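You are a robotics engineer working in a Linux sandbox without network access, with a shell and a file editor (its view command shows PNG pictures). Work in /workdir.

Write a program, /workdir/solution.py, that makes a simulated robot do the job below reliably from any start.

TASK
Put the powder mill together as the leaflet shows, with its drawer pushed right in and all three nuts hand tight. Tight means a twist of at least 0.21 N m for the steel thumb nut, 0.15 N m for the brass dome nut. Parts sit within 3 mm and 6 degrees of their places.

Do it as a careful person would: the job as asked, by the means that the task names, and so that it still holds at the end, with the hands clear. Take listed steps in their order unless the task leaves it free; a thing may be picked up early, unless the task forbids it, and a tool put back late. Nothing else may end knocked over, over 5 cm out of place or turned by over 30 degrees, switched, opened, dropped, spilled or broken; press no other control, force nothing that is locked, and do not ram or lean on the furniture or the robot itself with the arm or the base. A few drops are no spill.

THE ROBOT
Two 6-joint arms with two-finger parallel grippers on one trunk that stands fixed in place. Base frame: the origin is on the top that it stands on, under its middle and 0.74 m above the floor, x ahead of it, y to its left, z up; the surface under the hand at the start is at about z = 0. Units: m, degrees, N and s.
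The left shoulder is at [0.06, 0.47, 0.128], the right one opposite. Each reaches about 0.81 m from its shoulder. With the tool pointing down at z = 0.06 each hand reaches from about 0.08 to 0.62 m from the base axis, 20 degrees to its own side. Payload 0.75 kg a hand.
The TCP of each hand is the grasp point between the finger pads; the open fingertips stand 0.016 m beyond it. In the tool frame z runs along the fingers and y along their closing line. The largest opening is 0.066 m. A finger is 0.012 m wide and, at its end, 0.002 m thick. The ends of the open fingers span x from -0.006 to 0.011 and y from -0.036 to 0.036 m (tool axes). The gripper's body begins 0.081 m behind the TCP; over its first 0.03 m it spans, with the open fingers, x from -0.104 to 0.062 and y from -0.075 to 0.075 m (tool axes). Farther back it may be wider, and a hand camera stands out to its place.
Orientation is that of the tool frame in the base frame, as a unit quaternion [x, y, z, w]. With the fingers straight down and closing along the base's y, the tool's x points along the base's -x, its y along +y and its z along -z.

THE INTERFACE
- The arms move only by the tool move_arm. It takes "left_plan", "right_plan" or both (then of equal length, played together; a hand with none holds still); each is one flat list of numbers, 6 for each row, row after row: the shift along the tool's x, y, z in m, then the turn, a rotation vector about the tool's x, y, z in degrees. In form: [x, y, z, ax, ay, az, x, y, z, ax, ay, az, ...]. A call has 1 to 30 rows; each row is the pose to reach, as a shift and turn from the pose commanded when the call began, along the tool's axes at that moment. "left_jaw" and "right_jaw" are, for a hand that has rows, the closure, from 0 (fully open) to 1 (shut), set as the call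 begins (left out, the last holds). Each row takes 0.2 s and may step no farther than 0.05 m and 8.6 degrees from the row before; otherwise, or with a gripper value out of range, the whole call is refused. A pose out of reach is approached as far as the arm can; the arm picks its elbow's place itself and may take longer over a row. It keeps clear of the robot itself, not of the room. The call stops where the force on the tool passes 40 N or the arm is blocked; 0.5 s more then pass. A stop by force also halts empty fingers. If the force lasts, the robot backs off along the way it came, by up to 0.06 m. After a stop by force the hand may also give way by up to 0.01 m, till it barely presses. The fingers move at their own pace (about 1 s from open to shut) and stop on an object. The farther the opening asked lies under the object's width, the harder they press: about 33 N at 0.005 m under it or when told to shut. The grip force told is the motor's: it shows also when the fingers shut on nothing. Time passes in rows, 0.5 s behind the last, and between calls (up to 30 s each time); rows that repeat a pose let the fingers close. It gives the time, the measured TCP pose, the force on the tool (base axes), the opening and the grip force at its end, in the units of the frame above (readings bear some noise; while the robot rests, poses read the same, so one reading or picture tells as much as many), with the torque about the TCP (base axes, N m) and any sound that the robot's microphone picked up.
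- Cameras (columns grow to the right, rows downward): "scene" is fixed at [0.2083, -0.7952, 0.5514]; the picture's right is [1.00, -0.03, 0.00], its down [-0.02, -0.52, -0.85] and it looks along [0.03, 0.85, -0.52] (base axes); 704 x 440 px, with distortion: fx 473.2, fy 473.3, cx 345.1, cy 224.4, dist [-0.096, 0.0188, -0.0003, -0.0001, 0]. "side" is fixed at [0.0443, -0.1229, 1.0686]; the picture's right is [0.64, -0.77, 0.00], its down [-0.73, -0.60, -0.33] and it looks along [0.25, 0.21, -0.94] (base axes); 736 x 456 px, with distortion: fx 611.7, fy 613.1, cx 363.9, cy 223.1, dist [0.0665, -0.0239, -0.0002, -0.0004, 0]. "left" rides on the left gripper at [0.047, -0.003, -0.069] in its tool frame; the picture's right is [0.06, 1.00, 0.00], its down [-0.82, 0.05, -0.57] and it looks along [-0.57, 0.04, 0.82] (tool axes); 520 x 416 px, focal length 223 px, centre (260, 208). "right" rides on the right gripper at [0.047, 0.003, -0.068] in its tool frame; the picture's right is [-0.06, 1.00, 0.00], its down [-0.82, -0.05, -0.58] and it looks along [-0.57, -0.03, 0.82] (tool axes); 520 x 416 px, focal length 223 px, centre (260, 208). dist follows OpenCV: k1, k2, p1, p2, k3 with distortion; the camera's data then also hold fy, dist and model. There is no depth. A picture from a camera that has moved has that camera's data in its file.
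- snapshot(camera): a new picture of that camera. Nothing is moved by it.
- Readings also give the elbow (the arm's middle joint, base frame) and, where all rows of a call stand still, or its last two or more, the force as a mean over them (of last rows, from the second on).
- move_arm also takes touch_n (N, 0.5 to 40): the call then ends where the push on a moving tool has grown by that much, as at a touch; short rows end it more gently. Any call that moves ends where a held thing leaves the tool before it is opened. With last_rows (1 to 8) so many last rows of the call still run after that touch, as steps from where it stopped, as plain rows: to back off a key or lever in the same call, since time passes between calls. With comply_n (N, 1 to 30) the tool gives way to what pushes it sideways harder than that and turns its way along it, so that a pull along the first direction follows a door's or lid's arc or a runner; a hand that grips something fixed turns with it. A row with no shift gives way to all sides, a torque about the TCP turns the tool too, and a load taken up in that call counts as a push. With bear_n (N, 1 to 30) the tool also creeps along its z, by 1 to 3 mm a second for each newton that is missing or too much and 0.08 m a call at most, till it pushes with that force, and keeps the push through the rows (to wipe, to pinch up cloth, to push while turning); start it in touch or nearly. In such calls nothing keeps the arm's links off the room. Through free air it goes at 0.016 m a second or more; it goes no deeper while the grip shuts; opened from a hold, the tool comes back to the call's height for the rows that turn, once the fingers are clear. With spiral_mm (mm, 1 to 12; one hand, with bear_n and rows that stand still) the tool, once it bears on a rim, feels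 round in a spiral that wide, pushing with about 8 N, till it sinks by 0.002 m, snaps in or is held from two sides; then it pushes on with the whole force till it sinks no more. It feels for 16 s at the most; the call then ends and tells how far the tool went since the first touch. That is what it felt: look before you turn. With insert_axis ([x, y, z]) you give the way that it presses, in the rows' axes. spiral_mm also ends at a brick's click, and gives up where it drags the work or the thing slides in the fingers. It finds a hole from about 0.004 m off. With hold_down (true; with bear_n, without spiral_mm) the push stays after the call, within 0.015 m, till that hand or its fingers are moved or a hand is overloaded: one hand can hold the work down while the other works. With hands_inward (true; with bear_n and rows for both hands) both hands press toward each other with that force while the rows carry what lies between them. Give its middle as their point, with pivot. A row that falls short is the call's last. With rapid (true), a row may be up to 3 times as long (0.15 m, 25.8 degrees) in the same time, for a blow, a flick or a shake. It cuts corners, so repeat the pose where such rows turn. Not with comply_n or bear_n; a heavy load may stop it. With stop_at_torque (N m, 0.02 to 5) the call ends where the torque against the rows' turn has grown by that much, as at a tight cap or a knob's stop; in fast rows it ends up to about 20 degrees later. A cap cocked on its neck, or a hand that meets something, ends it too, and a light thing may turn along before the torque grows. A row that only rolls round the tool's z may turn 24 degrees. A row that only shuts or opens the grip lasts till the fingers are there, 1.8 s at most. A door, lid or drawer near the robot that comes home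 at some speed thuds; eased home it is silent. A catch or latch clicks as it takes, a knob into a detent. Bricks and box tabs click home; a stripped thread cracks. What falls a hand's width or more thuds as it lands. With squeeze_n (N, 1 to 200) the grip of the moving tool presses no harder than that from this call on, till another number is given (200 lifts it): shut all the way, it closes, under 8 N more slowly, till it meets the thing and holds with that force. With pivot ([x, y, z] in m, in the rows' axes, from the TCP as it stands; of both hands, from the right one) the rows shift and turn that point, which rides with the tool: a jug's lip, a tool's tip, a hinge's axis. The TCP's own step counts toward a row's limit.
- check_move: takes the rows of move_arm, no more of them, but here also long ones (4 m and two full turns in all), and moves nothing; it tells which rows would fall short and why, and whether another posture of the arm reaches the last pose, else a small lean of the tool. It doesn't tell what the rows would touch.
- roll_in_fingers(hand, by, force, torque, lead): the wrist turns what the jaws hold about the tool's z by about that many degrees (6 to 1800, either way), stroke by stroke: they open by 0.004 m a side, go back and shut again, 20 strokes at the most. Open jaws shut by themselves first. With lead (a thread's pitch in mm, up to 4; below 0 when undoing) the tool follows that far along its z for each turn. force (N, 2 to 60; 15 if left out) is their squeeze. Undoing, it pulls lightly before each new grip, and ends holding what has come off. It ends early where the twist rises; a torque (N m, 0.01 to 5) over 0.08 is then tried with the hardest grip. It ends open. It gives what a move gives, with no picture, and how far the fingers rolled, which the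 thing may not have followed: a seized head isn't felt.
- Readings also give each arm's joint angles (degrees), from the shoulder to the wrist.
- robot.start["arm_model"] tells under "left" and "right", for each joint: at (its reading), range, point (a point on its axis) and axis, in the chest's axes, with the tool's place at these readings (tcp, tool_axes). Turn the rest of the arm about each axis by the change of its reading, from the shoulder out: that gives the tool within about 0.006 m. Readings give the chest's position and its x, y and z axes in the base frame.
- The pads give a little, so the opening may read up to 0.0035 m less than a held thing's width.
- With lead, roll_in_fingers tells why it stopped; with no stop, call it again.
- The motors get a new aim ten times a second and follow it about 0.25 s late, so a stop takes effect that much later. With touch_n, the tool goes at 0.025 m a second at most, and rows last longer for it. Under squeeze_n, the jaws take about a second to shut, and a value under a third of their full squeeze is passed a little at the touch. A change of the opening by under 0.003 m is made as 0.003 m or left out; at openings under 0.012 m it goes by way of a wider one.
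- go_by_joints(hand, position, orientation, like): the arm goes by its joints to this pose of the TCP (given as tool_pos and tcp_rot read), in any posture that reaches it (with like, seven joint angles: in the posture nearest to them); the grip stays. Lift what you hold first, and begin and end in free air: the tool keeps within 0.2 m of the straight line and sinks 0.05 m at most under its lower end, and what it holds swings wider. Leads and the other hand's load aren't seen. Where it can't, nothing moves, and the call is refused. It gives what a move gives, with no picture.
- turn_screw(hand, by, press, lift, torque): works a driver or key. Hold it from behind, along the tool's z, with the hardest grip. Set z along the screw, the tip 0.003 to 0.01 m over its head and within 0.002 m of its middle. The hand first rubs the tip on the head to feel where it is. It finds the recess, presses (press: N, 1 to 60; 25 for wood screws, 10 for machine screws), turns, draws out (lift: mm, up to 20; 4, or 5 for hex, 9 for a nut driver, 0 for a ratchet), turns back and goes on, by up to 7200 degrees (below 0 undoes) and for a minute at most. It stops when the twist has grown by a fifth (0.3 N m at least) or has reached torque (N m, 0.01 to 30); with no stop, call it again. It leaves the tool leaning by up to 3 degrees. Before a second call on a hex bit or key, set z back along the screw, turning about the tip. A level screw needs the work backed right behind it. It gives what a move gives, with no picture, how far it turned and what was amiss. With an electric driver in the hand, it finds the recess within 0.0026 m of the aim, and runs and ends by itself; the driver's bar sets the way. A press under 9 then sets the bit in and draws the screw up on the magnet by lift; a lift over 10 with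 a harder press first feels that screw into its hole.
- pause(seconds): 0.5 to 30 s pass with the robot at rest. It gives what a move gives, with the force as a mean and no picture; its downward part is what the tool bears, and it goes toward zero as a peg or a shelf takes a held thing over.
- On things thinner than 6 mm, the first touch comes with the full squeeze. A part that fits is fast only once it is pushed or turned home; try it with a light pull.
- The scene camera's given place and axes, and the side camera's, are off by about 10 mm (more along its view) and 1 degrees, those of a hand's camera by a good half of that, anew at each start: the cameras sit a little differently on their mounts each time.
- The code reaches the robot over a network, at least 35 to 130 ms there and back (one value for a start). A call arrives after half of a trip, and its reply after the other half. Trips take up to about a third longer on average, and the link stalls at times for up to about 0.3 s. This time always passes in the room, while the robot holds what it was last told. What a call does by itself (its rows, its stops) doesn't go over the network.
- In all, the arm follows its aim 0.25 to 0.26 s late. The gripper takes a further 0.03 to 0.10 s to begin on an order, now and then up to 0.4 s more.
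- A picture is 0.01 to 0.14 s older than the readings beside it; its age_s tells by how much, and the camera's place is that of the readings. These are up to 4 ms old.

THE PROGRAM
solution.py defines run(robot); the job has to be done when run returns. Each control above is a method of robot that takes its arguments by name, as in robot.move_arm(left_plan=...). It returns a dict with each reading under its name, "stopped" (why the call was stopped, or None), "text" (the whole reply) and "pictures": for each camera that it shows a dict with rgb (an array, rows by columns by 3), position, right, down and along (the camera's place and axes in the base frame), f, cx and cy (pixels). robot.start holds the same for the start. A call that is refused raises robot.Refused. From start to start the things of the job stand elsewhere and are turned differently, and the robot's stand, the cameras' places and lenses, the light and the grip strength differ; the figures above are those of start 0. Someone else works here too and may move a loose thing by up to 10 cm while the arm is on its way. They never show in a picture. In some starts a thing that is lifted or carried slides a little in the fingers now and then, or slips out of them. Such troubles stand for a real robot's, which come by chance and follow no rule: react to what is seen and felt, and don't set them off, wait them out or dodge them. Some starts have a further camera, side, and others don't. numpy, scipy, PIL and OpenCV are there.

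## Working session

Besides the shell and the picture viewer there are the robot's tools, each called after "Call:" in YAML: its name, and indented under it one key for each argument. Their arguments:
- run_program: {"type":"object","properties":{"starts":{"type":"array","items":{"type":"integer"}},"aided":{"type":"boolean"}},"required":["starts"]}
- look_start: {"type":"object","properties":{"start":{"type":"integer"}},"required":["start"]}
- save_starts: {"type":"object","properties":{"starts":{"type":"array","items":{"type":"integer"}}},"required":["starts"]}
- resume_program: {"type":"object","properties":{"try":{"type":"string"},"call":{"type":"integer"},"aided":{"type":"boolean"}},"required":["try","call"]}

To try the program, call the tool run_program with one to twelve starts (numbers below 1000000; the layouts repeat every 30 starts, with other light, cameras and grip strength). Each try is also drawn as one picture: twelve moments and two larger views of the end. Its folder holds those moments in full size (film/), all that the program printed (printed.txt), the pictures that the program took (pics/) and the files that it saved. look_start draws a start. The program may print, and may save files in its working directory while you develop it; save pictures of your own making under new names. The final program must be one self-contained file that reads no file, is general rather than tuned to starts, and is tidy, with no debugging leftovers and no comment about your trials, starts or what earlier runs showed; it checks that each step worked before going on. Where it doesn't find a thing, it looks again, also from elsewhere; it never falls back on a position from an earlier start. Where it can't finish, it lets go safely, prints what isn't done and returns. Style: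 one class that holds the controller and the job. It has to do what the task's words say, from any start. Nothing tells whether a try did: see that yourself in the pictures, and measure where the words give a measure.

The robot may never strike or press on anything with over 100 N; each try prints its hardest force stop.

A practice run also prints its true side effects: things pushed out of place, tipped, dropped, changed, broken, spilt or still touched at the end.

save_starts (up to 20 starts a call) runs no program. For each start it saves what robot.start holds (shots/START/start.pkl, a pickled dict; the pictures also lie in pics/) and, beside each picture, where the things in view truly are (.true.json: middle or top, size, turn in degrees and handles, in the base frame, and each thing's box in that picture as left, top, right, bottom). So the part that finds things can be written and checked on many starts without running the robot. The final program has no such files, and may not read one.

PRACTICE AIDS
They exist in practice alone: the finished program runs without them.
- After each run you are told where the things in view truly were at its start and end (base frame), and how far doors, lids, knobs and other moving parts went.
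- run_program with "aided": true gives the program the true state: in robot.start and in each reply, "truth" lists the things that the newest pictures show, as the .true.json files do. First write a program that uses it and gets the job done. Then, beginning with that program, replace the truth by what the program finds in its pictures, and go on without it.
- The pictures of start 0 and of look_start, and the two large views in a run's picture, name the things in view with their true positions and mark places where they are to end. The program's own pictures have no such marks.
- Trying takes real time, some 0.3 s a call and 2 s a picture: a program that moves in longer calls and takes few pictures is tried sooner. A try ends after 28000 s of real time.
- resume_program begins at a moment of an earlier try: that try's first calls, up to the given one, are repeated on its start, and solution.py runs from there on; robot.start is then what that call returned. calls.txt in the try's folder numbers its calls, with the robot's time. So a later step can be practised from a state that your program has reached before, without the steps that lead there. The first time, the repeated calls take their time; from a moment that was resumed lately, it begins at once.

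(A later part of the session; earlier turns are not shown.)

```bash
cd /workdir; cat src/65_survey.py; cat src/50_motion.py
```

```text
    # ------------------------------------------------------------------ looking over the bench

    def tour(self):
        """Pictures of the whole bench by both hands, each time from somewhat different places.

        Where a second look hasn't helped, the hands also go farther out.
        """
        ahead, aside, spin = self.random.uniform(-1, 1, 3) * [0.02, 0.02, 10]
        pictures = []
        for arm in sorted(self.arms, key=lambda arm: -abs(arm.joints[0])):
            for x, y, z, inward, lean in VIEWS + FAR_VIEWS * (self.mishaps > 1 and 'mill' in self.things):
                view = shift(x + ahead, arm.side * y + aside, z) @ turn('z', spin - arm.side * inward)
                self.travel(arm, self.within_reach(arm, view @ turn('y', -lean) @ DOWN), OPENING)
                pictures.append(self.look(arm))
        return pictures

    def cover(self, pictures, things):
        """Blanks things in pictures, so that a search doesn't mistake them for something else."""
        for picture, thing in itertools.product(pictures, things):
            pose = inverse(picture.camera) @ self.pose(thing)
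            for solid in thing.shape.solids:
                blank(picture.free, picture, apply(pose, np.vstack(solid.skin)[::7]))

    def locate(self, names, pictures):
        """Gives each of these things the place that suits it best. Returns those not seen.

        The part that a hand last went for may have fallen over.
        """
        kinds, places = [kind_of(name) for name in names], []
        looks = [(kind, LOOKS[kind]) for kind in dict.fromkeys(kinds) if kind != 'spindle']
        if self.sought in names:
            self.upset.add(kind_of(self.sought))
            looks += [(kind_of(self.sought), look) for look in tipped_looks(kind_of(self.sought))]
        for kind, look in looks:
            for score, pose in candidates(kind, look, 4 if tilt(look.rest) else 10, pictures, self.random):
                middle = apply(pose, SHAPES[kind].skin.mean(0))[:2]
                near = [place for place in places if np.linalg.norm(place.at - middle) < 0.018]
                if not near:
                    places.append(Record(at=middle, scores={}, poses={}))
                place = near[0] if near else places[-1]
                if score > place.scores.get(kind, 0) and not self.clutter[cells(middle)]:
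                    place.scores[kind], place.poses[kind] = score, pose
        table = np.array([[place.scores.get(kind, 0) for place in places] for kind in kinds])
        missing = list(names)
        for row, column in zip(*linear_sum_assignment(table, maximize=True)):
            if table[row, column] > 0.08:
                self.add_thing(names[row], kinds[row], places[column].poses[kinds[row]])
                missing.remove(names[row])
        return missing

    def calibrate(self, pictures):
        """Finds the mill, and from it the errors of both arms."""
        state, cov = self.state.copy(), self.cov.copy()
        for pose, _ in best_matches(*match_map('mill', LOOKS['mill'], pictures), 3, 0.02):
            mill = self.add_thing('mill', 'mill', pose, spread(15, 15, 0, 0, 0, 4))
            fitted = []
            for picture in pictures:
                self.age_slack(picture)
                fitted += [picture.arm.name] if self.find(mill, picture, 0.4) else []
            if len(fitted) >= 6 and all(fitted.count(name) >= 2 for name in SIDES):
                break
            self.state, self.cov = state.copy(), cov.copy()
            del self.things['mill']
        else:
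            raise Mishap('not seen: the mill')
        for picture in pictures:
            self.age_slack(picture)
            self.find(mill, picture)
            picture.camera = self.pose(picture.arm.camera, picture)

    def spindle_stand(self):
        """The pose of the spindle in its stand."""
        x, y, _ = self.pose(self.things['stand'])[:3, 3]
        return shift(x, y, 7.5 * MM) @ turn('z', heading(self.pose(self.things['mill'])) + 90)

    def survey(self):
        """Finds the mill, the leaflets, the parts and whatever else stands on the bench."""
        pictures = self.tour()
        if 'mill' not in self.things:
            self.calibrate(pictures)
        leaflets = candidates('leaflet', LOOKS['leaflet'], 4, pictures, self.random)
        for number, (score, pose) in enumerate(leaflets):
            if score > 0.22:
                self.add_thing(f'leaflet {number}', 'leaflet', pose)
        self.cover(pictures, [thing for thing in self.things.values()
                              if thing.kind in ('trunk', 'mill', 'leaflet')])
        missing = self.locate(['stand', *LOOSE_PARTS], pictures)
        if missing:
            raise Mishap('not seen: ' + ', '.join(missing))
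        self.add_thing('spindle', 'spindle', self.spindle_stand())
        self.cover(pictures, self.things.values())
        self.clutter = clutter_map(pictures, cv2.dilate(self.relief(), disc(0.025)) > 0)

    def search(self):
        """Looks over the bench again for the parts that aren't in the mill yet."""
        names = [part.name for part in self.loose_parts()] if 'spindle' in self.things else []
        if not names:
            return
        pictures, spindle = self.tour(), self.things['spindle']
        if self.sought == 'spindle':
            doubt, stands = spread(1.5, 1.5, 0, 1, 1, 0), [self.spindle_stand(), self.seat('spindle')]
            fits = [verify('spindle', pose, doubt, pictures, self.random)[0] for pose in stands]
            self.attach(spindle, None, stands[np.argmax(fits)])
            names += ['spindle'] * bool(max(fits) < 0.4)
        self.cover(pictures, [thing for name, thing in self.things.items() if name not in names])
        self.locate(names, pictures)

    # ------------------------------------------------------------------ moving

    def read(self, reply):
        """Takes in a reply; the TCP's position refines the joint angles, which are rounded."""
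        for arm in self.arms:
            rounded = np.delete(reply[arm.name + '_joint angles'], 2)
            arm.joints = joints_toward(lambda joints: arm_links(arm.side, joints)[2][:3, 3], rounded,
                                       reply[arm.name + '_tool_pos'], np.full(6, 0.03), 0.12 * MM)
            arm.width, arm.force = reply[arm.name + '_gripper_width'], reply[arm.name + '_force']
        return reply

    def send(self, arm, aims, width=None):
        """Plays joint aims as rows of move_arm, in calls that turn the tool by less than half a turn."""
        aims = subdivide(arm.side, [arm.aim, *aims], 0.048, 8.3)[1:]
        jaw = {} if width is None else {arm.name + '_jaw': float(np.clip(1 - width / OPENING, 0, 1))}
        for start in range(0, len(aims), 21):
            batch = aims[start:start + 21]
            back = inverse(arm_links(arm.side, arm.aim)[2])
            rows = np.ravel([untwist(back @ arm_links(arm.side, aim)[2]) for aim in batch])
            reply = self.read(self.robot.move_arm(**{arm.name + '_plan': rows.tolist()}, **jaw))
            arm.aim = batch[-1]
            if arm.load and arm.width < min(0.6 * arm.hold.width, arm.hold.width - 4 * MM):
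                self.lose_load(arm)
            if reply['stopped'] or any('reach' in key for key in reply):
                raise Mishap(f'the {arm.name} arm fell short: {reply["stopped"] or "out of reach"}')

    def drive(self, arm, path, width=None, free=True):
        """Goes through joint waypoints, aiming past each by the lag that friction causes.

        In free air, that lag is trimmed by where the arm comes to rest.
        """
        start = last = arm.joints
        lag, way, aims = self.relaxed(arm) - start, np.zeros(6), []
        for goal in subdivide(arm.side, [start, *path], 0.04, 7.5)[1:]:
            moving = np.abs(goal - last) > 0.06
            way = np.where(moving, np.sign(goal - last), way)
            lag = np.where(moving, np.where(way < 0, *joint_lag(arm.side, goal) + arm.trim), lag)
            last = np.where(moving, goal, last)
            aims.append(last + lag)
        self.send(arm, aims, width)
        if free:
            short = (last - arm.joints) * [way < 0, way > 0]
            arm.trim = np.clip(arm.trim + 0.25 * short, -0.3, 0.3)

    def straight(self, arm, start, end, stride):
        """Joint waypoints along the straight line between two poses of the tool."""
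        step = untwist(inverse(start) @ end)
        count = int(max(np.linalg.norm(step[:3]) / stride, np.linalg.norm(step[3:]) / 5)) + 1
        return [self.joints_for(arm, start @ twist(step * (k + 1) / count)) for k in range(count)]

    def slide(self, arm, goal, stride=0.012, **options):
        """Moves the tool in a straight line, as far as the arm reaches."""
        path = list(itertools.takewhile(lambda joints: in_range(joints, 1),
                                        self.straight(arm, self.pose(arm), goal, stride)))
        if path:
            self.drive(arm, path, **options)

    def within_reach(self, arm, tool):
        """A pose of the tool, leant about its pads toward the shoulder if the elbow is too straight."""
        x, y, _ = tool[:3, 3] - shoulder(arm.side)
        pivot = shift(*apply(tool, PAD[:3, 3])) @ turn('z', np.degrees(np.arctan2(y, x)))
        for lean in np.arange(0, 25, 0.5):
            leant = pivot @ turn('y', -lean) @ inverse(pivot) @ tool
            if self.joints_for(arm, leant)[2] > EASY_BEND:
                break
        return leant

    def rise(self, arm, height):
        """Raises an empty hand."""
        self.slide(arm, self.within_reach(arm, shift(z=height) @ self.pose(arm)))

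    def creep(self, arm, goal, point, **options):
        """Takes a point of the tool's frame to its place in a pose.

        A short way is gone with the elbow still, as its friction would spoil the aim.
        """
        way = apply(goal, point) - apply(self.pose(arm), point)
        joints = joints_toward(lambda joints: apply(self.tool(arm, joints), point), arm.joints,
                               apply(goal, point), FINE_JOINTS, 0.4 * MM)
        if np.linalg.norm(untwist(inverse(goal) @ self.tool(arm, joints))[3:]) < 2:
            count = 2 + int(np.linalg.norm(way) / 0.003)
            self.drive(arm, np.linspace(arm.joints, joints, count)[1:], **options)
        else:
            self.slide(arm, goal, 3 * MM, **options)

    def settle(self, arm, goal, tolerance=1 * MM, point=np.zeros(3), stride=0.012):
        """Slides to a pose, and creeps until a point of the tool's frame is near enough its place."""
        if gap(self.pose(arm), goal) > 5 * MM:
            self.slide(arm, goal, stride)
        for _ in range(4):
            error = apply(goal, point) - apply(self.pose(arm), point)
            if np.linalg.norm(error * [1, 1, 0.45]) < tolerance:
                break
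            self.creep(arm, shift(z=-error[2] * (abs(error[2]) < 1.5 * tolerance)) @ goal, point)

    def relaxed(self, arm):
        """The aim that keeps the joints where they are, with no pull either way."""
        return arm.joints + np.mean(joint_lag(arm.side, arm.joints) + arm.trim, axis=0)

    def set_jaws(self, arm, width):
        self.send(arm, [self.relaxed(arm)], width)

    def roll(self, arm, degrees, step=23.0, rest=0, **options):
        """Turns the hand about its own axis, clockwise as seen from above. Returns the reply."""
        count = int(abs(degrees) / step) + 1
        rows = np.outer(np.minimum(np.arange(1, count + rest + 1) / count, 1), [0, 0, 0, 0, 0, degrees])
        reply = self.read(self.robot.move_arm(**{arm.name + '_plan': rows.ravel().tolist()}, **options))
        arm.aim = arm.aim - arm.side * degrees * np.eye(6)[5]
        if reply['stopped']:
            self.ease_off([arm])
        return reply

    def ease_off(self, arms):
        """Lets these arms rest where they are, and sends both aims anew, as any stop moves both."""
        for arm in arms:
            arm.aim = self.relaxed(arm)
        for arm in self.arms:
            tool = arm_links(arm.side, arm.aim)[2]
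            self.read(self.robot.go_by_joints(
                hand=arm.name, position=tool[:3, 3].tolist(), like=np.insert(arm.aim, 2, 0).tolist(),
                orientation=Rotation.from_matrix(tool[:3, :3]).as_quat().tolist()))
```

```bash
cd /workdir; cat src/20_shapes.py | sed -n 1,203p; cat dev/t12.py; cat dev/build.py; ls; ls runs 2>/dev/null | tail -30
```

```text
# ---------------------------------------------------------------------------- shapes

EDGE_STEP = 0.8 * MM
SKIN_STEP = 1.5 * MM


def between(start, end, step):
    """Evenly spaced points from start to end, and the step from each to the next."""
    count = max(2, round(np.linalg.norm(end - start) / step))
    stride = (end - start) / count
    return start + np.outer(np.arange(count) + 0.5, stride), np.tile(stride, (count, 1))


def around(radius, z, step):
    """The same for a circle about the z axis."""
    count = max(8, round(2 * np.pi * radius / step))
    angle = np.arange(count) * 2 * np.pi / count
    x, y = radius * np.cos(angle), radius * np.sin(angle)
    return np.c_[x, y, np.full(count, z)], np.c_[-y, x, np.zeros(count)] * 2 * np.pi / count


def line(*corners):
    """Edges on a surface, such as the rim of a recess."""
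    corners = np.array(corners, float) * MM
    return Record(kind='mark', edges=[between(a, b, EDGE_STEP) for a, b in zip(corners, corners[1:])],
                  skin=[])


def loop(*corners):
    return line(*corners, corners[0])


def hole(radius, x, y, z):
    points, strides = around(radius * MM, z * MM, EDGE_STEP)
    return Record(kind='mark', edges=[(points + [x * MM, y * MM, 0], strides)], skin=[])


def block(x, y, z, at=np.eye(4), taper=1.0):
    """A box, given by its extent along each axis; its width changes by a factor along x."""
    def placed(points):
        points[:, 1] *= np.interp(points[:, 0], (low[0], high[0]), (1, taper))
        return apply(at, points)

    low, high = np.array([x, y, z], float).T * MM
    corners = np.array(list(itertools.product(x, y, z))) * MM
    edges = [between(*placed(np.array(ends)), EDGE_STEP) for ends in itertools.combinations(corners, 2)
             if np.count_nonzero(ends[0] - ends[1]) == 1]
    axes = [np.linspace(a, b, int((b - a) / SKIN_STEP) + 2) for a, b in zip(low, high)]
    grid = np.stack(np.meshgrid(*axes), -1).reshape(-1, 3)
    skin = placed(grid[((grid == low) | (grid == high)).any(1)])
    return Record(kind='block', at=at, taper=taper, low=low, high=high, edges=edges, skin=[skin])


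def lathe(*rows, at=np.eye(4)):
    """A turned body, given from below as rows of height, outer radius and bore radius."""
    rows = np.array(rows, float) * MM
    outside, inside = rows[:, [0, 1]], rows[::-1, [0, 2]]
    profile = np.vstack([outside, inside])
    profile = profile[np.any(profile != np.roll(profile, 1, 0), 1)]
    edges, skin = [], []
    for before, here, after in zip(np.roll(profile, 1, 0), profile, np.roll(profile, -1, 0)):
        a, b = here - before, after - here
        if here[1] > 0 and a @ b < 0.85 * np.linalg.norm(a) * np.linalg.norm(b):
            points, strides = around(here[1], here[0], EDGE_STEP)
            edges.append((apply(at, points), strides @ at[:3, :3].T))
        skin += [apply(at, around(radius, z, SKIN_STEP)[0])
                 for z, radius in [here, *between(here, after, SKIN_STEP)[0]]]
    widest = rows[:, 1].max()
    return Record(kind='lathe', rows=rows, at=at, edges=edges, skin=skin,
                  low=np.array([-widest, -widest, rows[0, 0]]),
                  high=np.array([widest, widest, rows[-1, 0]]))


def shape(*pieces):
    points, strides = (np.vstack(part) for part in zip(*(e for p in pieces for e in p.edges)))
    return Record(solids=[p for p in pieces if p.kind != 'mark'], points=points, strides=strides,
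                  skin=np.vstack([np.empty((0, 3))] + [s for p in pieces for s in p.skin]))


def contour(solid, eye):
    """The edges along which a turned body curves away from the eye."""
    x, y, height = apply(inverse(solid.at), eye)
    for (z0, r0, _), (z1, r1, _) in zip(solid.rows, solid.rows[1:]):
        if z1 - z0 < MM:
            continue
        cosine = (r0 + (r1 - r0) * (height - z0) / (z1 - z0)) / (np.hypot(x, y) + 1e-9)
        for sign in (1, -1) if abs(cosine) < 1 else ():
            angle = np.arctan2(y, x) + sign * np.arccos(cosine)
            ends = [[r * np.cos(angle), r * np.sin(angle), z] for r, z in ((r0, z0), (r1, z1))]
            yield between(*apply(solid.at, np.array(ends)), EDGE_STEP)


def hidden(body, points, eye):
    """Which points lie behind a shape; all in the shape's own frame."""
    skin = 0.2 * MM
    result = np.zeros(len(points), bool)
    for solid in body.solids:
        back = inverse(solid.at)
        start, end = apply(back, points), apply(back, eye)
        ray = end - start + 1e-12
        near, far = (solid.low + skin - start) / ray, (solid.high - skin - start) / ray
        enter = np.maximum(np.minimum(near, far).max(1), 0)
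        leave = np.minimum(np.maximum(near, far).min(1), 1)
        hit = enter < leave
        if hit.any() and (solid.kind == 'lathe' or solid.taper < 1):
            along = np.linspace(enter[hit], leave[hit], 30)
            x, y, z = (start[hit] + along[..., None] * ray[hit]).T
            if solid.kind == 'lathe':
                radius, heights = np.hypot(x, y), solid.rows[:, 0] + 1e-7 * np.arange(len(solid.rows))
                outer, bore = (np.interp(z, heights, solid.rows[:, k]) for k in (1, 2))
                inside = (radius < outer - skin) & ((radius > bore + skin) | (bore <= 0))
            else:
                scale = np.interp(x, (solid.low[0], solid.high[0]), (1, solid.taper))
                inside = np.abs(y) < scale * solid.high[1] - skin
            hit[hit] = inside.any(1)
        result |= hit
    return result


POST = 52
ALONG_X = turn('y', 90)
SHAPES = {
    'trunk': shape(
        lathe((0, 50, 0), (35, 50, 0), (35, 32, 0), (90, 32, 0)),
        lathe((0, 22, 0), (450, 22, 0), at=shift(-0.01, 0, 0.09) @ turn('y', -17)),
        *(lathe((0, 90, 0), (15, 90, 0), (15, 60, 0), (180, 60, 0), at=shift(*shoulder(side)[:2]))
          for side in SIDES.values())),
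    'mill': shape(
        block((-105, 60), (-70, 70), (0, 7.7)),
        block((-54, 55), (-64, 64), (43, 61.8)),
        lathe((61.8, 31, 23.5), (70, 31, 23.5)),
        hole(4.1, 0, 0, 61.8), hole(2.7, 12.5, 0, 61.8), hole(2.7, -12.5, 0, 61.8),
        *(piece for s in (1, -1) for piece in (
            block((-52, 52), sorted((32 * s, 60.5 * s)), (7.7, 43)),
            lathe((61.8, 6, 0), (130, 6, 0), (130, 3.9, 0), (156.5, 3.9, 0),
                  at=shift(y=s * POST * MM)),
            line((-12.3, 70 * s, 2), (-12.3, 92.3 * s, 2), (12.3, 92.3 * s, 2), (12.3, 70 * s, 2))))),
    'stand': shape(block((-20, 20), (-20, 20), (0, 20))),
    'leaflet': shape(block((0, 1), (-210, 210), (0, 305), at=shift(x=-0.093) @ turn('y', 30))),
    'drawer': shape(
        block((-43.6, 43.6), (-27.7, 27.7), (0, 33)),
        loop((-40.5, -24.5, 33), (40.5, -24.5, 33), (40.5, 24.5, 33), (-40.5, 24.5, 33)),
        lathe((-62.7, 5.6, 0), (-60.1, 8.6, 0), (-53.2, 8.6, 0), (-50.3, 3.8, 0), (-43.6, 3.8, 0),
              at=shift(z=19 * MM) @ ALONG_X)),
    'ring burr': shape(lathe((0, 23, 13.2), (22, 22.4, 17.9))),
    'spindle': shape(
        lathe((0, 3.7, 0), (13, 3.7, 0), (13, 11.7, 0), (35, 7.1, 0), (35, 6, 0), (110, 6, 0),
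              (110, 5, 0), (127.4, 5, 0), (127.4, 3, 0), (141, 3, 0))),
    'hopper': shape(lathe((0, 27, 23.7), (14, 27, 23.7), (36, 43, 39.8), (54, 43, 39.8))),
    'bridge bar': shape(
        block((-67, 67), (-11, 11), (0, 12)),
        hole(6.7, 0, 0, 12), hole(4.5, POST, 0, 12), hole(4.5, -POST, 0, 12)),
    'thumb nut': shape(lathe((0, 5.3, 5.2), (4.2, 13.8, 4.3), (14, 13.8, 4.3))),
    'collar': shape(lathe((0, 12, 6.2), (18, 12, 6.2))),
    'crank': shape(
        block((-11.3, 82.8), (-13, 13), (0, 10), taper=0.62),
        lathe((10, 11.1, 4.9), (18, 11.1, 4.9)),
        lathe((10, 7.1, 0), (20, 10.7, 0), (37.4, 11.1, 0), (44, 7, 0), at=shift(x=75.3 * MM))),
    'dome nut': shape(
        lathe((0, 12.5, 0), (12, 12.5, 0), (12, 9.8, 0), (16.2, 8.9, 0), (19.7, 6.3, 0),
              (21.4, 3.4, 0), (22, 0, 0))),
}
GRIPPER_BODY = np.array(list(itertools.product((-104, 62), (-75, 75), (-135, -76)))) * MM
DOORWAY = block((-185, -105), (-58, 58), (0, 1)).skin[0]


def finger_edges(width):
    """The clearest edges of both fingers at this opening, in the tool's frame."""
    edges = [((-2.05, 0.25, 13), (-17.4, 4.44, -30)), ((9.16, 3.07, 13), (16.8, 19.5, -25)),
             ((1.42, 2.15, -5), (-7.56, 4.6, -30)), ((-0.5, -0.1, 15.1), (6, -0.05, 15.3))]
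    return shape(*(line(*[(x, s * (y + width / 2 / MM), z) for x, y, z in edge])
                   for edge in edges for s in (1, -1)))


def finger_hull(width, side, heights, count=2):
    """Points on the wedge that encloses a finger, at these distances from its tip."""
    points = []
    for up in heights:
        across = np.linspace(-2 - 0.37 * up, 9 + 0.22 * up, count)
        outward = np.linspace(0, 2.2 + 0.43 * up, count)
        points += [(x, side * (y + width / 2 / MM), FINGERTIP / MM - up)
                   for x in across for y in outward if x in across[[0, -1]] or y in outward[[0, -1]]]
    return np.array(points) * MM


def finger_points(width):
    heights = [0, 3, 6, 10, 14, 19, 25, 32, 40, 50, 60, 72, 85]
    return np.vstack([finger_hull(width, side, heights, 5) for side in (1, -1)])


@functools.lru_cache(maxsize=64)
def gripper_points(width):
    """Points on the fingers, the gripper's body and the wrist, in the tool's frame."""
    parts = [finger_points(width)]
    for x, y, levels in (((-106, 66), (-77, 77), (-76, -95, -115, -135)),
                         ((-60, 60), (-60, 60), (-160, -185, -210, -235))):
        grid = np.stack(np.meshgrid(np.linspace(*x, 19), np.linspace(*y, 17), levels), -1).reshape(-1, 3)
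        outer = np.isin(grid[:, 0], x) | np.isin(grid[:, 1], y) | (grid[:, 2] == -76)
        parts.append(grid[outer] * MM)
    camera = itertools.product((32, 42, 52, 62), (-15, -5, 5, 15), (-56,))
    return np.vstack([*parts, np.array(list(camera)) * MM])

TRUE={v:k for k,v in NAMES.items()}
class Full(Dev):
    done=0
    def steps(s): return [(t,s.logged(t,f)) for t,f in super().steps()[s.done:UNTIL]]
    def logged(s,t,f):
        def g():
            try: f()
            except (Mishap,s.robot.Refused) as m: print(f'!! #{s.robot.n} {t}: {m}'); raise
        return g
    def tr(s,name):
        """true pose of a part in the true mill frame"""
        T=[truepose(t) if abs(t['tilt'])<60 else None for t in s.robot.truth or [] if t['name']==TRUE.get(kind_of(name))]
        if not hasattr(s,'M'):
            for t in s.robot.truth or []:
                if t['name']=='burr spindle' and t['foot_top_z'][0]<.01: s.M=shift(*t['centre'][:2])@turn('z',t['yaw']+90)@shift(-.04,-.275)
        if not T or not hasattr(s,'M') or name not in s.things: return '-'
        e=inverse(s.pose(s.things['mill']))@s.pose(s.things[name]); L=[t for t in s.robot.truth if t['name']==TRUE[kind_of(name)]]
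        t=min(L,key=lambda t:np.linalg.norm((inverse(s.M)@truepose(t))[:3,3]-e[:3,3])); P=inverse(s.M)@truepose(t)
        return f'true {np.round(P[:3,3]*1000,1)} y{heading(P):.0f} t{t["tilt"]} est {np.round(e[:3,3]*1000,1)} y{heading(e):.0f} t{tilt(e):.1f}'
    def attempt(s,title,step):
        print('=====',title,'#',s.robot.n,flush=True); r=super().attempt(title,step)
        if r and title!='let go':
            s.done+=1; s.flush(); s.checkpoint(f'{s.done:02d}')
        return r
    def look(s,arm):
        p=super().look(arm); s.tr('spindle'); return p
    def take(s,part,g):
        print(f' take {part.name} {g.arm.name} pinch {g.hold.point*1000} cost {g.cost:.1f}+{g.take:.1f}+{g.put:.1f}'); super().take(part,g); print('  taken w',g.arm.width,s.tr(part.name))
    def check_load(s,arm,*a):
        try: super().check_load(arm,*a)
        finally:
            if arm.load: print('     load',s.tr(arm.load.name),'w',arm.width)
    def press(s,arm,*a,**k):
        r=super().press(arm,*a,**k); print(f'  press left {r*1000:.1f} F',s.robot.last[arm.name+'_force'],'off',np.round(s.offset(arm.load,a[0])*U,1)); return r
    def confirm(s,arm,part,seat):
        try: super().confirm(arm,part,seat)
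        finally: print('  CONFIRM',part.name,s.tr(part.name))
    def twist_felt(s,arm,reply):
        r=super().twist_felt(arm,reply); print(f'    twist {r:.2f} wound {s.wound(arm):.0f} w {arm.width} tcp',np.round(apply(inverse(s.pose(s.things["mill"])),s.pose(arm)[:3,3])*1000,1)); return r
    def draw_up(s,arm,nut,idle):
        r=super().draw_up(arm,nut,idle); print(f'  DRAWN {np.round(r,2)} idle {idle:.2f}'); return r
    def grip_nut(s,arm,name,*a):
        super().grip_nut(arm,name,*a); print('   regrip w',arm.width,s.tr(name))
    def locate(s,names,pics):
        r=super().locate(names,pics); print(' located',*[f'{n}{np.round(s.pose(s.things[n])[:2,3]*1000)}' for n in names if n not in r],'missing',r); return r
    def settle(s,arm,goal,*a,**k):
        n=s.robot.n; super().settle(arm,goal,*a,**k); p=a[1] if len(a)>1 else k.get('point',np.zeros(3))
        print(f'    settle {s.robot.n-n} err',np.round((apply(s.pose(arm),p)-apply(goal,p))*1000,1),'rot %.1f elbow %.0f'%(np.linalg.norm(untwist(inverse(goal)@s.pose(arm))[3:]),arm.joints[2]))
    def crank_direction(s,arm):
        r=super().crank_direction(arm); print(f'  CRANK {r:.1f}',s.tr('crank')); return r
    lags=[]
    def drive(s,arm,path,width=None,free=True):
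        j0=arm.joints; super().drive(arm,path,width,free); s.lags.append(dict(n=s.robot.n,arm=arm.name,j0=j0,goal=path[-1],prev=path[-2] if len(path)>1 else j0,aim=arm.aim,j1=arm.joints,free=free,load=arm.load and arm.load.name,lag=arm.trim))
    def checkpoint(s,tag):
        super().checkpoint(tag); pickle.dump(s.lags,open('lags.pkl','wb'))
    def let_go(s,arm):
        print('  let go',arm.load.name,'w',arm.width); return super().let_go(arm)
def run(robot): guarded(Full(robot),Full.run)
import glob,sys
src=''.join(open(f).read() for f in sorted(glob.glob('/workdir/src/[1-9]*.py')))
if len(sys.argv)>1 and sys.argv[1]!='final':
    src+='\n'+open('/workdir/dev/harness.py').read()+'\n'+open('/workdir/dev/'+sys.argv[1]+'.py').read()
    for a in sys.argv[2:]: src+='\n'+a+'\n'
compile(src,'solution.py','exec'); open('/workdir/solution.py','w').write(src); print(len(src.splitlines()),'lines')
dev
pics
runs
shots
solution.py
src
start0
tmp
039_start86
039_start87
039_start88
039_start89
039_start92
039_start93
040_start1000
040_start1001
040_start1002
040_start1003
040_start1004
040_start1005
040_start1006
040_start1007
040_start1008
040_start1009
040_start1010
040_start1011
041_start1000
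041_start1009
041_start101
041_start103
041_start105
041_start107
041_start94
041_start95
041_start96
041_start97
041_start98
041_start99
```

```bash
cd /workdir/runs; for d in 039_* 041_* 03[5-8]_*; do f=$d/log.txt; [ -f $f ] || continue; echo "== $d"; awk '/===== put in the dome nut/{p=1} /===== tighten the dome/{p=0} p' $f | grep -A1 -E "press left" | grep -v '^--' | tail -4 | cut -c1-170; done 2>/dev/null | head -150
```

```text
== 039_start80
== 039_start81
  press left 0.9 F [-10.0, -16.0, -3.2] off [-0.3  0.5  0.9 -0.3  1.2 -0. ]
  #522 fit dome nut True a=[0.55 0.62 0.63] d=[-0.   0.   0.   0.2  0.9 -0. ]
== 039_start82
  press left 1.4 F [10.2, 21.4, 9.9] off [-0.1 -0.1  1.4  0.3 -0.8  0.1]
  #564 fit dome nut True a=[0.53 0.54 0.62] d=[-0.5 -0.   0.2  0.1  2.6  0. ]
== 039_start83
  press left -0.0 F [-5.7, -11.3, 2.7] off [-0.3  0.3 -0.  -0.  -0.2  0. ]
  #595 fit dome nut True a=[0.55 0.55 0.24] d=[-0.3  0.   0.3 -0.   1.2  0. ]
== 039_start84
  press left 0.3 F [10.9, 12.3, 7.1] off [1.  0.1 0.3 0.  0.6 0. ]
  #554 fit dome nut True a=[0.59 0.57 0.59] d=[ 0.3 -0.   0.1 -0.  -1.3 -0. ]
== 039_start85
  press left 1.1 F [12.5, 21.8, 11.0] off [ 0.1  1.1  1.1  0.1 -0.4 -0.3]
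  #665 fit dome nut True a=[0.63 0.63 0.63] d=[-0.  -0.   0.  -0.   1.8 -0. ]
== 039_start86
  press left 1.1 F [-7.4, -9.5, 2.9] off [ 0.2 -0.3  1.1 -0.1 -0.8 -0.2]
  #598 fit dome nut True a=[0.6 0.6 0.6] d=[ 0.   0.   0.  -0.2 -0.2 -0. ]
== 039_start87
  press left 0.6 F [-2.8, -6.5, 4.9] off [-0.   0.1  0.6 -0.2 -1.1  0. ]
  #766 fit dome nut True a=[0.88] d=[-0.2  0.   0.5  0.2  0.4  0. ]
== 039_start88
  press left 1.1 F [-1.9, -5.1, 4.8] off [-0.1 -0.1  1.1 -0.6 -1.  -0.2]
  #637 fit dome nut True a=[0.89] d=[ 0.2 -0.   0.1  0.  -0.1 -0. ]
== 039_start89
  press left 6.9 F [9.5, 11.1, 11.5] off [ 0.4 -0.2  6.9  0.1 -1.   0.1]
  #605 fit dome nut True a=[0.58 0.59 0.59] d=[-0.1  0.   0.1  0.1  0.2 -0. ]
  press left 0.8 F [11.3, 11.1, 8.9] off [-0.5  1.   0.8  0.1 -0.6  0.2]
  #616 fit dome nut True a=[0.6 0.6 0.6] d=[-0.3 -0.   0.   0.   1.9 -0.1]
== 039_start92
  press left 0.7 F [-3.1, -6.5, 6.6] off [-0.1  0.5  0.7  0.2 -0.7 -0.1]
  #638 fit dome nut True a=[0.67] d=[-0.1  0.   0.   0.1  2.6 -0.1]
== 039_start93
  press left 0.1 F [-8.0, -17.4, -0.7] off [-0.2 -0.3  0.1 -0.  -0.1  0.2]
  #619 fit dome nut True a=[0.64 0.64 0.65] d=[-0.3  0.1  0.3  0.2  2.  -0. ]
== 041_start1000
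  press left 1.2 F [-8.1, -14.0, 2.0] off [ 0.7  0.   1.2 -0.1  0.  -0.1]
  #618 fit dome nut True a=[0.6  0.63 0.59] d=[-0.1 -0.  -0.  -0.1  1.1  0. ]
== 041_start1009
  press left -0.2 F [-7.0, -18.3, 0.9] off [-0.5 -0.2 -0.2 -0.1  1.  -0.2]
  #578 fit dome nut True a=[0.89] d=[ 0.  -0.   0.1 -0.   0.1  0. ]
== 041_start101
  press left 0.4 F [9.6, 17.2, 7.3] off [-0.9  0.   0.4  0.1 -0.8 -0.1]
  #605 fit dome nut True a=[0.6  0.59 0.62] d=[-0.2 -0.   0.1  0.   1.3 -0. ]
== 041_start103
  press left 0.5 F [-7.2, -11.2, 0.7] off [-0.6 -0.1  0.5  0.  -0.4  0. ]
  #705 fit dome nut True a=[0.62 0.62 0.63] d=[-0.2  0.   0.2 -0.1  1.5  0. ]
== 041_start105
== 041_start107
  press left -0.0 F [-2.8, -4.3, 5.4] off [ 0.1 -0.1 -0.   0.  -0.1 -0.1]
  #598 fit dome nut True a=[0.53 0.55 0.55] d=[-0.2  0.   0.1 -0.1  1.6 -0. ]
== 041_start94
  press left 4.1 F [-0.6, 0.4, 9.6] off [-0.7  0.3  4.1 -0.3 -0.   0.3]
  #590 fit dome nut True a=[0.66] d=[ 0.3  0.  -0.4 -0.1  0.   0. ]
  press left 3.0 F [-9.1, -13.9, 0.3] off [-0.7  0.2  3.   0.3  0.3 -0.1]
  #598 fit dome nut True a=[0.64 0.65 0.63] d=[ 0.1 -0.  -0.  -0.  -0.1  0. ]
== 041_start95
  press left 0.6 F [-11.3, -12.2, -0.2] off [0.2 0.3 0.6 0.2 1.1 0.1]
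  #703 fit dome nut True a=[0.59 0.58 0.57] d=[-0.1  0.   0.1  0.   0.5 -0. ]
== 041_start96
  press left 0.7 F [10.3, 17.7, 8.9] off [-1.3 -0.   0.7  0.  -0.7 -0. ]
  #615 fit dome nut True a=[0.51 0.5  0.53] d=[-0.2  0.   0.1  0.1  0.9 -0. ]
== 041_start97
  press left -0.4 F [2.8, 6.8, 10.4] off [-0.3 -0.3 -0.4  0.3 -1.3 -0.3]
  #589 fit dome nut True a=[0.9] d=[-0.  -0.   0.1 -0.2 -0.1  0. ]
== 041_start98
  press left -0.4 F [9.8, 17.8, 6.7] off [ 0.1 -0.5 -0.4  0.1  0.5  0.2]
  #617 fit dome nut True a=[0.9] d=[-0.3  0.   0.5  0.1 -0.1 -0. ]
== 041_start99
  press left 8.5 F [-4.2, -8.0, 5.5] off [-0.1  0.1  8.5 -0.2  0.9  0. ]
  #712 fit mill False a=[0.] d=[ 0.  0.  0. -0. -0. -0.]
  press left 2.0 F [-7.0, -11.4, 3.1] off [ 0.1  0.4  2.  -0.1  0.1 -0.1]
  #725 fit dome nut True a=[0.91] d=[ 0.   0.  -0.1  0.   0.2  0. ]
== 035_start72
== 035_start73
== 035_start74
== 035_start75
== 035_start76
== 035_start77
  press left 0.8 F [13.5, 17.7, 10.4] off [-1.   0.5  0.8 -0.2 -0.5  0. ]
  #677 fit dome nut True a=[0.59 0.59 0.56] d=[-0.2  0.  -0.2  0.   1.7  0. ]
== 035_start78
== 035_start79
  press left 0.8 F [-8.7, -17.5, -1.9] off [-0.4 -0.4  0.8  0.2  0.4  0. ]
  #773 fit dome nut True a=[0.83] d=[-0.  -0.   0.2 -0.1 -0.2  0. ]
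== 036_start76
== 037_start80
== 037_start81
== 037_start82
== 037_start83
== 037_start84
== 037_start85
== 037_start86
== 037_start87
== 037_start88
== 037_start89
== 037_start90
== 037_start91
== 038_start90
  press left 5.0 F [-3.6, -8.2, 5.3] off [ 0.1  0.4  5.  -0.4  0.6 -0.4]
  #961 fit dome nut True a=[0.83] d=[ 0.1  0.   0.2  0.1 -0.1 -0. ]
  press left 0.8 F [-1.7, -5.9, 3.3] off [-0.4 -0.4  0.8  0.6  0.7 -0.3]
  #971 fit dome nut True a=[0.86] d=[-0.2  0.   0.2  0.2  0.9 -0. ]
```

```bash
cd /workdir/runs; awk '/===== put in the dome nut/{p=1} p' 041_start94/log.txt | cut -c1-190 | head -120
```

```text
===== put in the dome nut # 574
 take dome nut right pinch [0. 0. 7.] cost 0.5+0.8+2.5
  #576 fit dome nut True a=[0.73] d=[ 0.5  0.2 -0.1  0.   0.  -0. ]
    settle 1 err [-0.9 -0.2 -1.3] rot 0.3 elbow 109
  #578 fit dome nut True a=[0.69] d=[ 0.2  0.1  0.1 -0.   0.   0. ]
    settle 1 err [-0.1 -0.7 -1.5] rot 0.3 elbow 111
  taken w 0.0235 true [  38.1 -173.9    0. ] y-66 t0 est [  41.7 -173.2    0. ] y35 t0.0
  #582 fit dome nut True a=[0.68] d=[-0.6  0.1  0.7  0.7  1.8 -0. ]
     load true [  39.  -172.8   32. ] y-66 t0 est [  41.8 -172.4   32.9] y35 t1.7 w 0.0235
  #584 fit dome nut True a=[0.46 0.58 0.57] d=[ 1.  -0.1 -3.8  0.5  2.1 -0. ]
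     load true [ -1.1  -0.6 200. ] y-44 t2 est [  0.8  -0.6 199.7] y60 t2.1 w 0.0235
    settle 1 err [ 0.  -0.1 -1.4] rot 0.3 elbow 53
  #586 fit dome nut True a=[0.63 0.66 0.66] d=[ 0.2  0.1 -0.5  0.3  0.9 -0. ]
     load true [ -2.1  -0.7 194. ] y-44 t4 est [ -0.3   0.4 193.1] y60 t1.2 w 0.0235
  press left 4.1 F [-0.6, 0.4, 9.6] off [-0.7  0.3  4.1 -0.3 -0.   0.3]
  #590 fit dome nut True a=[0.66] d=[ 0.3  0.  -0.4 -0.1  0.   0. ]
     load true [ -3.   -1.8 189. ] y-44 t5 est [ -0.3  -0.3 188.6] y60 t0.4 w 0.0235
  #592 fit dome nut True a=[0.67] d=[ 0.1  0.  -0.2 -0.   0.1  0. ]
     load true [ -2.   -1.7 192. ] y-44 t5 est [  0.    0.  190.6] y60 t0.8 w 0.0235
    settle 1 err [-0.2 -0.6 -0.6] rot 0.9 elbow 54
  #594 fit dome nut True a=[0.64 0.66 0.66] d=[ 0.1 -0.  -0.2  0.   0.3 -0. ]
     load true [ -3.   -1.8 194. ] y-44 t5 est [  0.   -0.6 191.8] y60 t1.1 w 0.0235
  press left 3.0 F [-9.1, -13.9, 0.3] off [-0.7  0.2  3.   0.3  0.3 -0.1]
  #598 fit dome nut True a=[0.64 0.65 0.63] d=[ 0.1 -0.  -0.  -0.  -0.1  0. ]
     load true [ -3.   -1.8 189. ] y-44 t5 est [ -0.7  -0.4 187.9] y60 t0.4 w 0.0235
  let go dome nut w 0.0235
  #601 fit dome nut True a=[0.25 0.43] d=[  3.2   0.4 -11.9  -0.4  -4.8   0. ]
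  #602 move_arm {'heard': 'thud'}
  #603 move_arm {'heard': 'thud'}
  #604 fit dome nut True a=[0.37 0.49] d=[-3.6  0.4 -9.3 -2.5 -2.3  0. ]
  #607 fit dome nut True a=[0.33 0.51] d=[ 1.7  0.4 -7.7  0.7 -3.9  0. ]
  CONFIRM dome nut true [  -44.2 -1309.4  -743. ] y-98 t90 est [  0.5   1.6 177.5] y60 t4.0
!! #609 put in the dome nut: the dome nut is not on its seat
put in the dome nut: the dome nut is not on its seat
 take dome nut right pinch [0. 0. 7.] cost 0.5+1.6+2.5
  #613 fit dome nut True a=[0.37 0.37] d=[-9.7  0.8  0.6 -0.   0.  -0. ]
    settle 1 err [-0.2 -0.6  1.1] rot 0.4 elbow 56
  #615 fit dome nut True a=[0.3  0.29] d=[ 1.  -1.6  0.1  0.  -0.  -0. ]
    settle 4 err [ 0.1  0.3 -1.7] rot 0.5 elbow 61
!! #620 put in the dome nut: the fingers missed the dome nut
put in the dome nut: the fingers missed the dome nut
 located missing ['dome nut']
 take dome nut right pinch [0. 0. 7.] cost 0.9+1.4+2.5
  #660 fit dome nut True a=[0.4 0.4] d=[-2.7  2.5  0.   0.   0.  -0. ]
    settle 1 err [-0.8 -0.4 -0.9] rot 0.1 elbow 57
  #662 fit dome nut True a=[0.25 0.37] d=[-3.6  0.6  0.1  0.   0.  -0. ]
    settle 1 err [ 0.1 -0.3 -0. ] rot 0.2 elbow 63
!! #664 put in the dome nut: the fingers missed the dome nut
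put in the dome nut: the fingers missed the dome nut
 located missing ['dome nut']
 take dome nut right pinch [0. 0. 7.] cost 1.0+1.5+2.5
  #704 fit dome nut True a=[0.41 0.41] d=[-7.5 -1.4 -0.6 -0.  -0.   0. ]
    settle 3 err [ 0.4 -0.  -0.5] rot 0.7 elbow 54
  #708 fit dome nut True a=[0.37 0.35] d=[ 0.5  0.2 -0.  -0.  -0.  -0. ]
    settle 3 err [-0.3  0.7 -0.5] rot 0.2 elbow 60
!! #712 put in the dome nut: the fingers missed the dome nut
put in the dome nut: the fingers missed the dome nut
 located missing ['dome nut']
 take dome nut right pinch [0. 0. 7.] cost 1.3+1.6+2.7
  #753 fit dome nut True a=[0.42 0.43] d=[13.3 -0.9 -1.   0.   0.   0. ]
    settle 2 err [ 0.2 -0.4 -0.5] rot 0.2 elbow 51
  #756 fit dome nut True a=[0.41 0.43] d=[-1.2  1.4 -0.1 -0.   0.   0. ]
    settle 1 err [-0.1  0.3  0.9] rot 0.3 elbow 57
!! #758 put in the dome nut: the fingers missed the dome nut
put in the dome nut: the fingers missed the dome nut
 located missing ['dome nut']
 take dome nut right pinch [0. 0. 7.] cost 0.9+1.7+2.5
  #798 fit dome nut True a=[0.29 0.4 ] d=[12.1 -2.3  0.8  0.   0.  -0. ]
    settle 1 err [-0.6  0.3 -0.5] rot 0.1 elbow 55
  #800 fit dome nut True a=[0.23 0.27] d=[-0.   0.4  0.1 -0.   0.  -0. ]
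    settle 1 err [ 0.6 -0.4 -0.2] rot 0.3 elbow 60
!! #802 put in the dome nut: the fingers missed the dome nut
put in the dome nut: the fingers missed the dome nut
 located missing ['dome nut']
 take dome nut right pinch [0. 0. 7.] cost 0.6+1.5+2.5
  #842 fit dome nut True a=[0.36 0.36] d=[ 1.6  0.7 -0.2  0.   0.   0. ]
    settle 2 err [-0.1 -0.9 -0.6] rot 0.6 elbow 53
  #845 fit dome nut True a=[0.33 0.33] d=[-0.8  0.1 -0.2  0.   0.  -0. ]
    settle 1 err [-0.3  0.5  0.5] rot 0.1 elbow 59
!! #847 put in the dome nut: the fingers missed the dome nut
put in the dome nut: the fingers missed the dome nut
 located missing ['dome nut']
 take dome nut right pinch [0. 0. 7.] cost 1.2+1.5+2.5
  #887 fit dome nut True a=[0.37 0.38] d=[-1.2 -0.4 -0.1  0.  -0.   0. ]
    settle 2 err [-0.3 -0.4 -1.4] rot 0.7 elbow 53
  #890 fit dome nut True a=[0.33 0.36] d=[ 1.   0.2 -0.1 -0.  -0.  -0. ]
    settle 1 err [-1.   0.   0.5] rot 0.2 elbow 59
!! #892 put in the dome nut: the fingers missed the dome nut
put in the dome nut: the fingers missed the dome nut
 located missing ['dome nut']
 take dome nut right pinch [0. 0. 7.] cost 2.1+1.8+2.5
  #933 fit dome nut True a=[0.48 0.48] d=[-9.4 -2.2 -0.8  0.  -0.   0. ]
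    settle 2 err [ 0.2 -0.3 -2.2] rot 0.9 elbow 90
  #936 fit dome nut True a=[0.39 0.36] d=[-0.4 -0.2 -0.1  0.  -0.   0. ]
    settle 2 err [-0.6  0.6 -0.5] rot 0.5 elbow 94
!! #939 put in the dome nut: the fingers missed the dome nut
put in the dome nut: the fingers missed the dome nut
===== let go # 939
Not done: put in the dome nut; tighten the dome nut; turn the crank to its place; clear the hands
!! calls 943 steps 14 wall 1825 cpu 145 {'go_by_joints': (30, 39), 'snapshot': (263, 142), 'move_arm': (650, 1343)}
```

```bash
cd /workdir/runs; for d in 039_* 041_* 03[0-8]_*; do f=$d/log.txt; [ -f $f ] || continue; awk '/===== put in the dome nut/{p=1} /===== tighten the dome/{p=0} p' $f | grep -B3 -E "let go" | grep " load " | tail -1 | sed "s/^/$d/" | cut -c1-170; done 2>/dev/null
```

```text
039_start81     load true [ -2.4   0.4 184. ] y160 t1 est [ -0.7   0.2 185.8] y60 t2.1 w 0.0235
039_start82     load true [ -0.6   0.3 185. ] y-99 t0 est [ -0.1  -0.6 186.6] y45 t1.8 w 0.0238
039_start83     load true [  0.4  -0.5 185. ] y105 t0 est [ -0.4  -0.3 185.3] y60 t1.0 w 0.0234
039_start84     load true [ -3.5  -0.6 185. ] y179 t1 est [ -0.9  -0.6 185.6] y-135 t0.6 w 0.0235
039_start85     load true [  0.8   1.3 184. ] y6 t1 est [ -0.7   0.4 186.3] y60 t1.4 w 0.0241
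039_start86     load true [  1.4  -0.4 185. ] y-63 t0 est [ -0.5   0.  186.2] y-135 t1.0 w 0.0237
039_start87     load true [ -1.   0. 185.] y155 t0 est [  0.3   0.5 186. ] y-105 t0.6 w 0.0238
039_start88     load true [ -2.    0.5 185. ] y53 t0 est [ -0.2   0.1 186.2] y-120 t1.2 w 0.0241
039_start89     load true [  1.2   1.1 185. ] y-60 t1 est [ -1.2   0.4 185.8] y30 t1.4 w 0.0239
039_start92     load true [  2.8   0.9 185. ] y30 t0 est [ -0.7   0.2 185.8] y45 t1.9 w 0.0236
039_start93     load true [  0.1  -1.1 185. ] y33 t0 est [  0.2  -0.4 184.7] y75 t2.0 w 0.0236
041_start1000     load true [ -2.7   1.  184. ] y1 t0 est [  0.    0.7 186. ] y75 t1.2 w 0.0234
041_start1009     load true [ -2.9   0.3 185. ] y177 t0 est [  0.    0.5 185. ] y-135 t1.1 w 0.0234
041_start101     load true [  0.1  -1.1 185. ] y44 t1 est [ -0.4  -1.  185.7] y75 t0.5 w 0.0242
041_start103     load true [ -1.1  -0.4 185. ] y-93 t0 est [ -0.   -0.6 185.5] y75 t1.1 w 0.0237
041_start107     load true [  1.7   0.  185. ] y15 t0 est [ -0.    0.  185.3] y60 t1.5 w 0.0234
041_start94     load true [ -3.   -1.8 189. ] y-44 t5 est [ -0.7  -0.4 187.9] y60 t0.4 w 0.0235
041_start95     load true [  1.3   0.7 184. ] y-79 t0 est [ -0.1   0.4 185.7] y45 t1.6 w 0.0238
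041_start96     load true [  0.2  -1.3 184. ] y-176 t1 est [ -0.7  -1.2 185.1] y60 t0.3 w 0.0241
041_start97     load true [  0.    0.5 185. ] y-86 t0 est [ -0.1   0.5 184.7] y-135 t1.4 w 0.0237
041_start98     load true [ -2.2  -0.4 185. ] y-147 t0 est [ -0.6   0.4 185.1] y-105 t0.5 w 0.0236
041_start99     load true [  0.5   0.4 185. ] y-105 t0 est [ -0.3  -0.  186.8] y-90 t0.3 w 0.0235
031_start44     load true [ -1.8   0.7 185. ] y122 t0 est [ -0.5  -0.4 185.2] y60 t1.6 w 0.0241
031_start45     load true [ -3.   -0.4 185. ] y-116 t1 est [ -1.3  -0.2 185.6] y30 t0.8 w 0.024
031_start46     load true [ -1.5   1.1 185. ] y-69 t0 est [ -0.6   0.  184.6] y-105 t1.2 w 0.0239
031_start47     load true [  1.7   0.  185. ] y15 t0 est [ -0.6   0.  185.8] y-120 t1.7 w 0.0233
031_start49     load true [ -1.9   0.4 185. ] y-176 t0 est [ -0.2   0.7 184.9] y-120 t0.8 w 0.0239
031_start50     load true [ -1.    0.5 185. ] y-168 t0 est [ -0.5  -0.5 185.9] y30 t1.0 w 0.0238
031_start51     load true [ -2.4   0.4 184. ] y160 t1 est [ -1.7  -0.8 185.7] y60 t1.2 w 0.0236
031_start52     load true [ -0.6   1.2 185. ] y-95 t1 est [ -0.2   0.7 185.4] y45 t2.4 w 0.0238
031_start53     load true [  2.3   0.7 185. ] y105 t0 est [  0.9   0.2 185. ] y60 t0.9 w 0.0235
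031_start54     load true [ -2.4   0.2 185. ] y179 t0 est [ -0.1   0.4 185. ] y45 t0.6 w 0.0233
033_start43     load true [ -0.4   1.7 185. ] y-94 t0 est [  0.2  -0.3 185.8] y75 t2.0 w 0.0238
033_start55     load true [ -0.2   0.3 185. ] y5 t1 est [ -1.4  -0.5 185.8] y60 t0.7 w 0.0239
033_start56     load true [  1.3  -1.3 185. ] y-62 t0 est [ -0.9  -0.5 185.9] y45 t0.6 w 0.0235
033_start57     load true [ -1.   1. 185.] y154 t0 est [  0.6   0.1 185.3] y-105 t0.5 w 0.0237
033_start59     load true [  2.   -0.1 185. ] y-60 t0 est [ -1.2  -0.3 186.2] y30 t1.3 w 0.0241
033_start60     load true [ -0.5  -0.3 185. ] y-63 t0 est [ -0.1   0.4 184.4] y-135 t1.3 w 0.0235
033_start61     load true [  1.    0.6 185. ] y-98 t0 est [ -0.6  -0.3 185.7] y60 t1.7 w 0.0241
033_start62     load true [  0.7  -0.9 185. ] y31 t0 est [ -0.8  -0.8 186.2] y45 t1.4 w 0.0238
033_start63     load true [  0.8   0.1 185. ] y33 t0 est [  0.6  -0.4 185.4] y75 t1.2 w 0.0236
033_start64     load true [ -2.4   2.3 184. ] y-42 t1 est [ -1.1   1.4 185.3] y60 t1.5 w 0.0235
033_start66     load true [  1.2   0.6 185. ] y-175 t0 est [  0.3  -0.1 185.8] y60 t0.9 w 0.0241
033_start71     load true [ -0.1  -0.1 185. ] y44 t1 est [ -0.4  -0.3 185.7] y75 t1.3 w 0.024
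035_start77     load true [  0.7  -0.9 185. ] y15 t1 est [ -1.1  -0.5 185.2] y60 t1.2 w 0.0232
035_start79     load true [ -1.9   0.4 185. ] y-154 t0 est [  0.    0.6 185.6] y-120 t0.2 w 0.0239
038_start90     load true [ -0.5  -0.3 185. ] y-63 t0 est [  0.3   0.8 185.7] y-135 t1.7 w 0.0237
```

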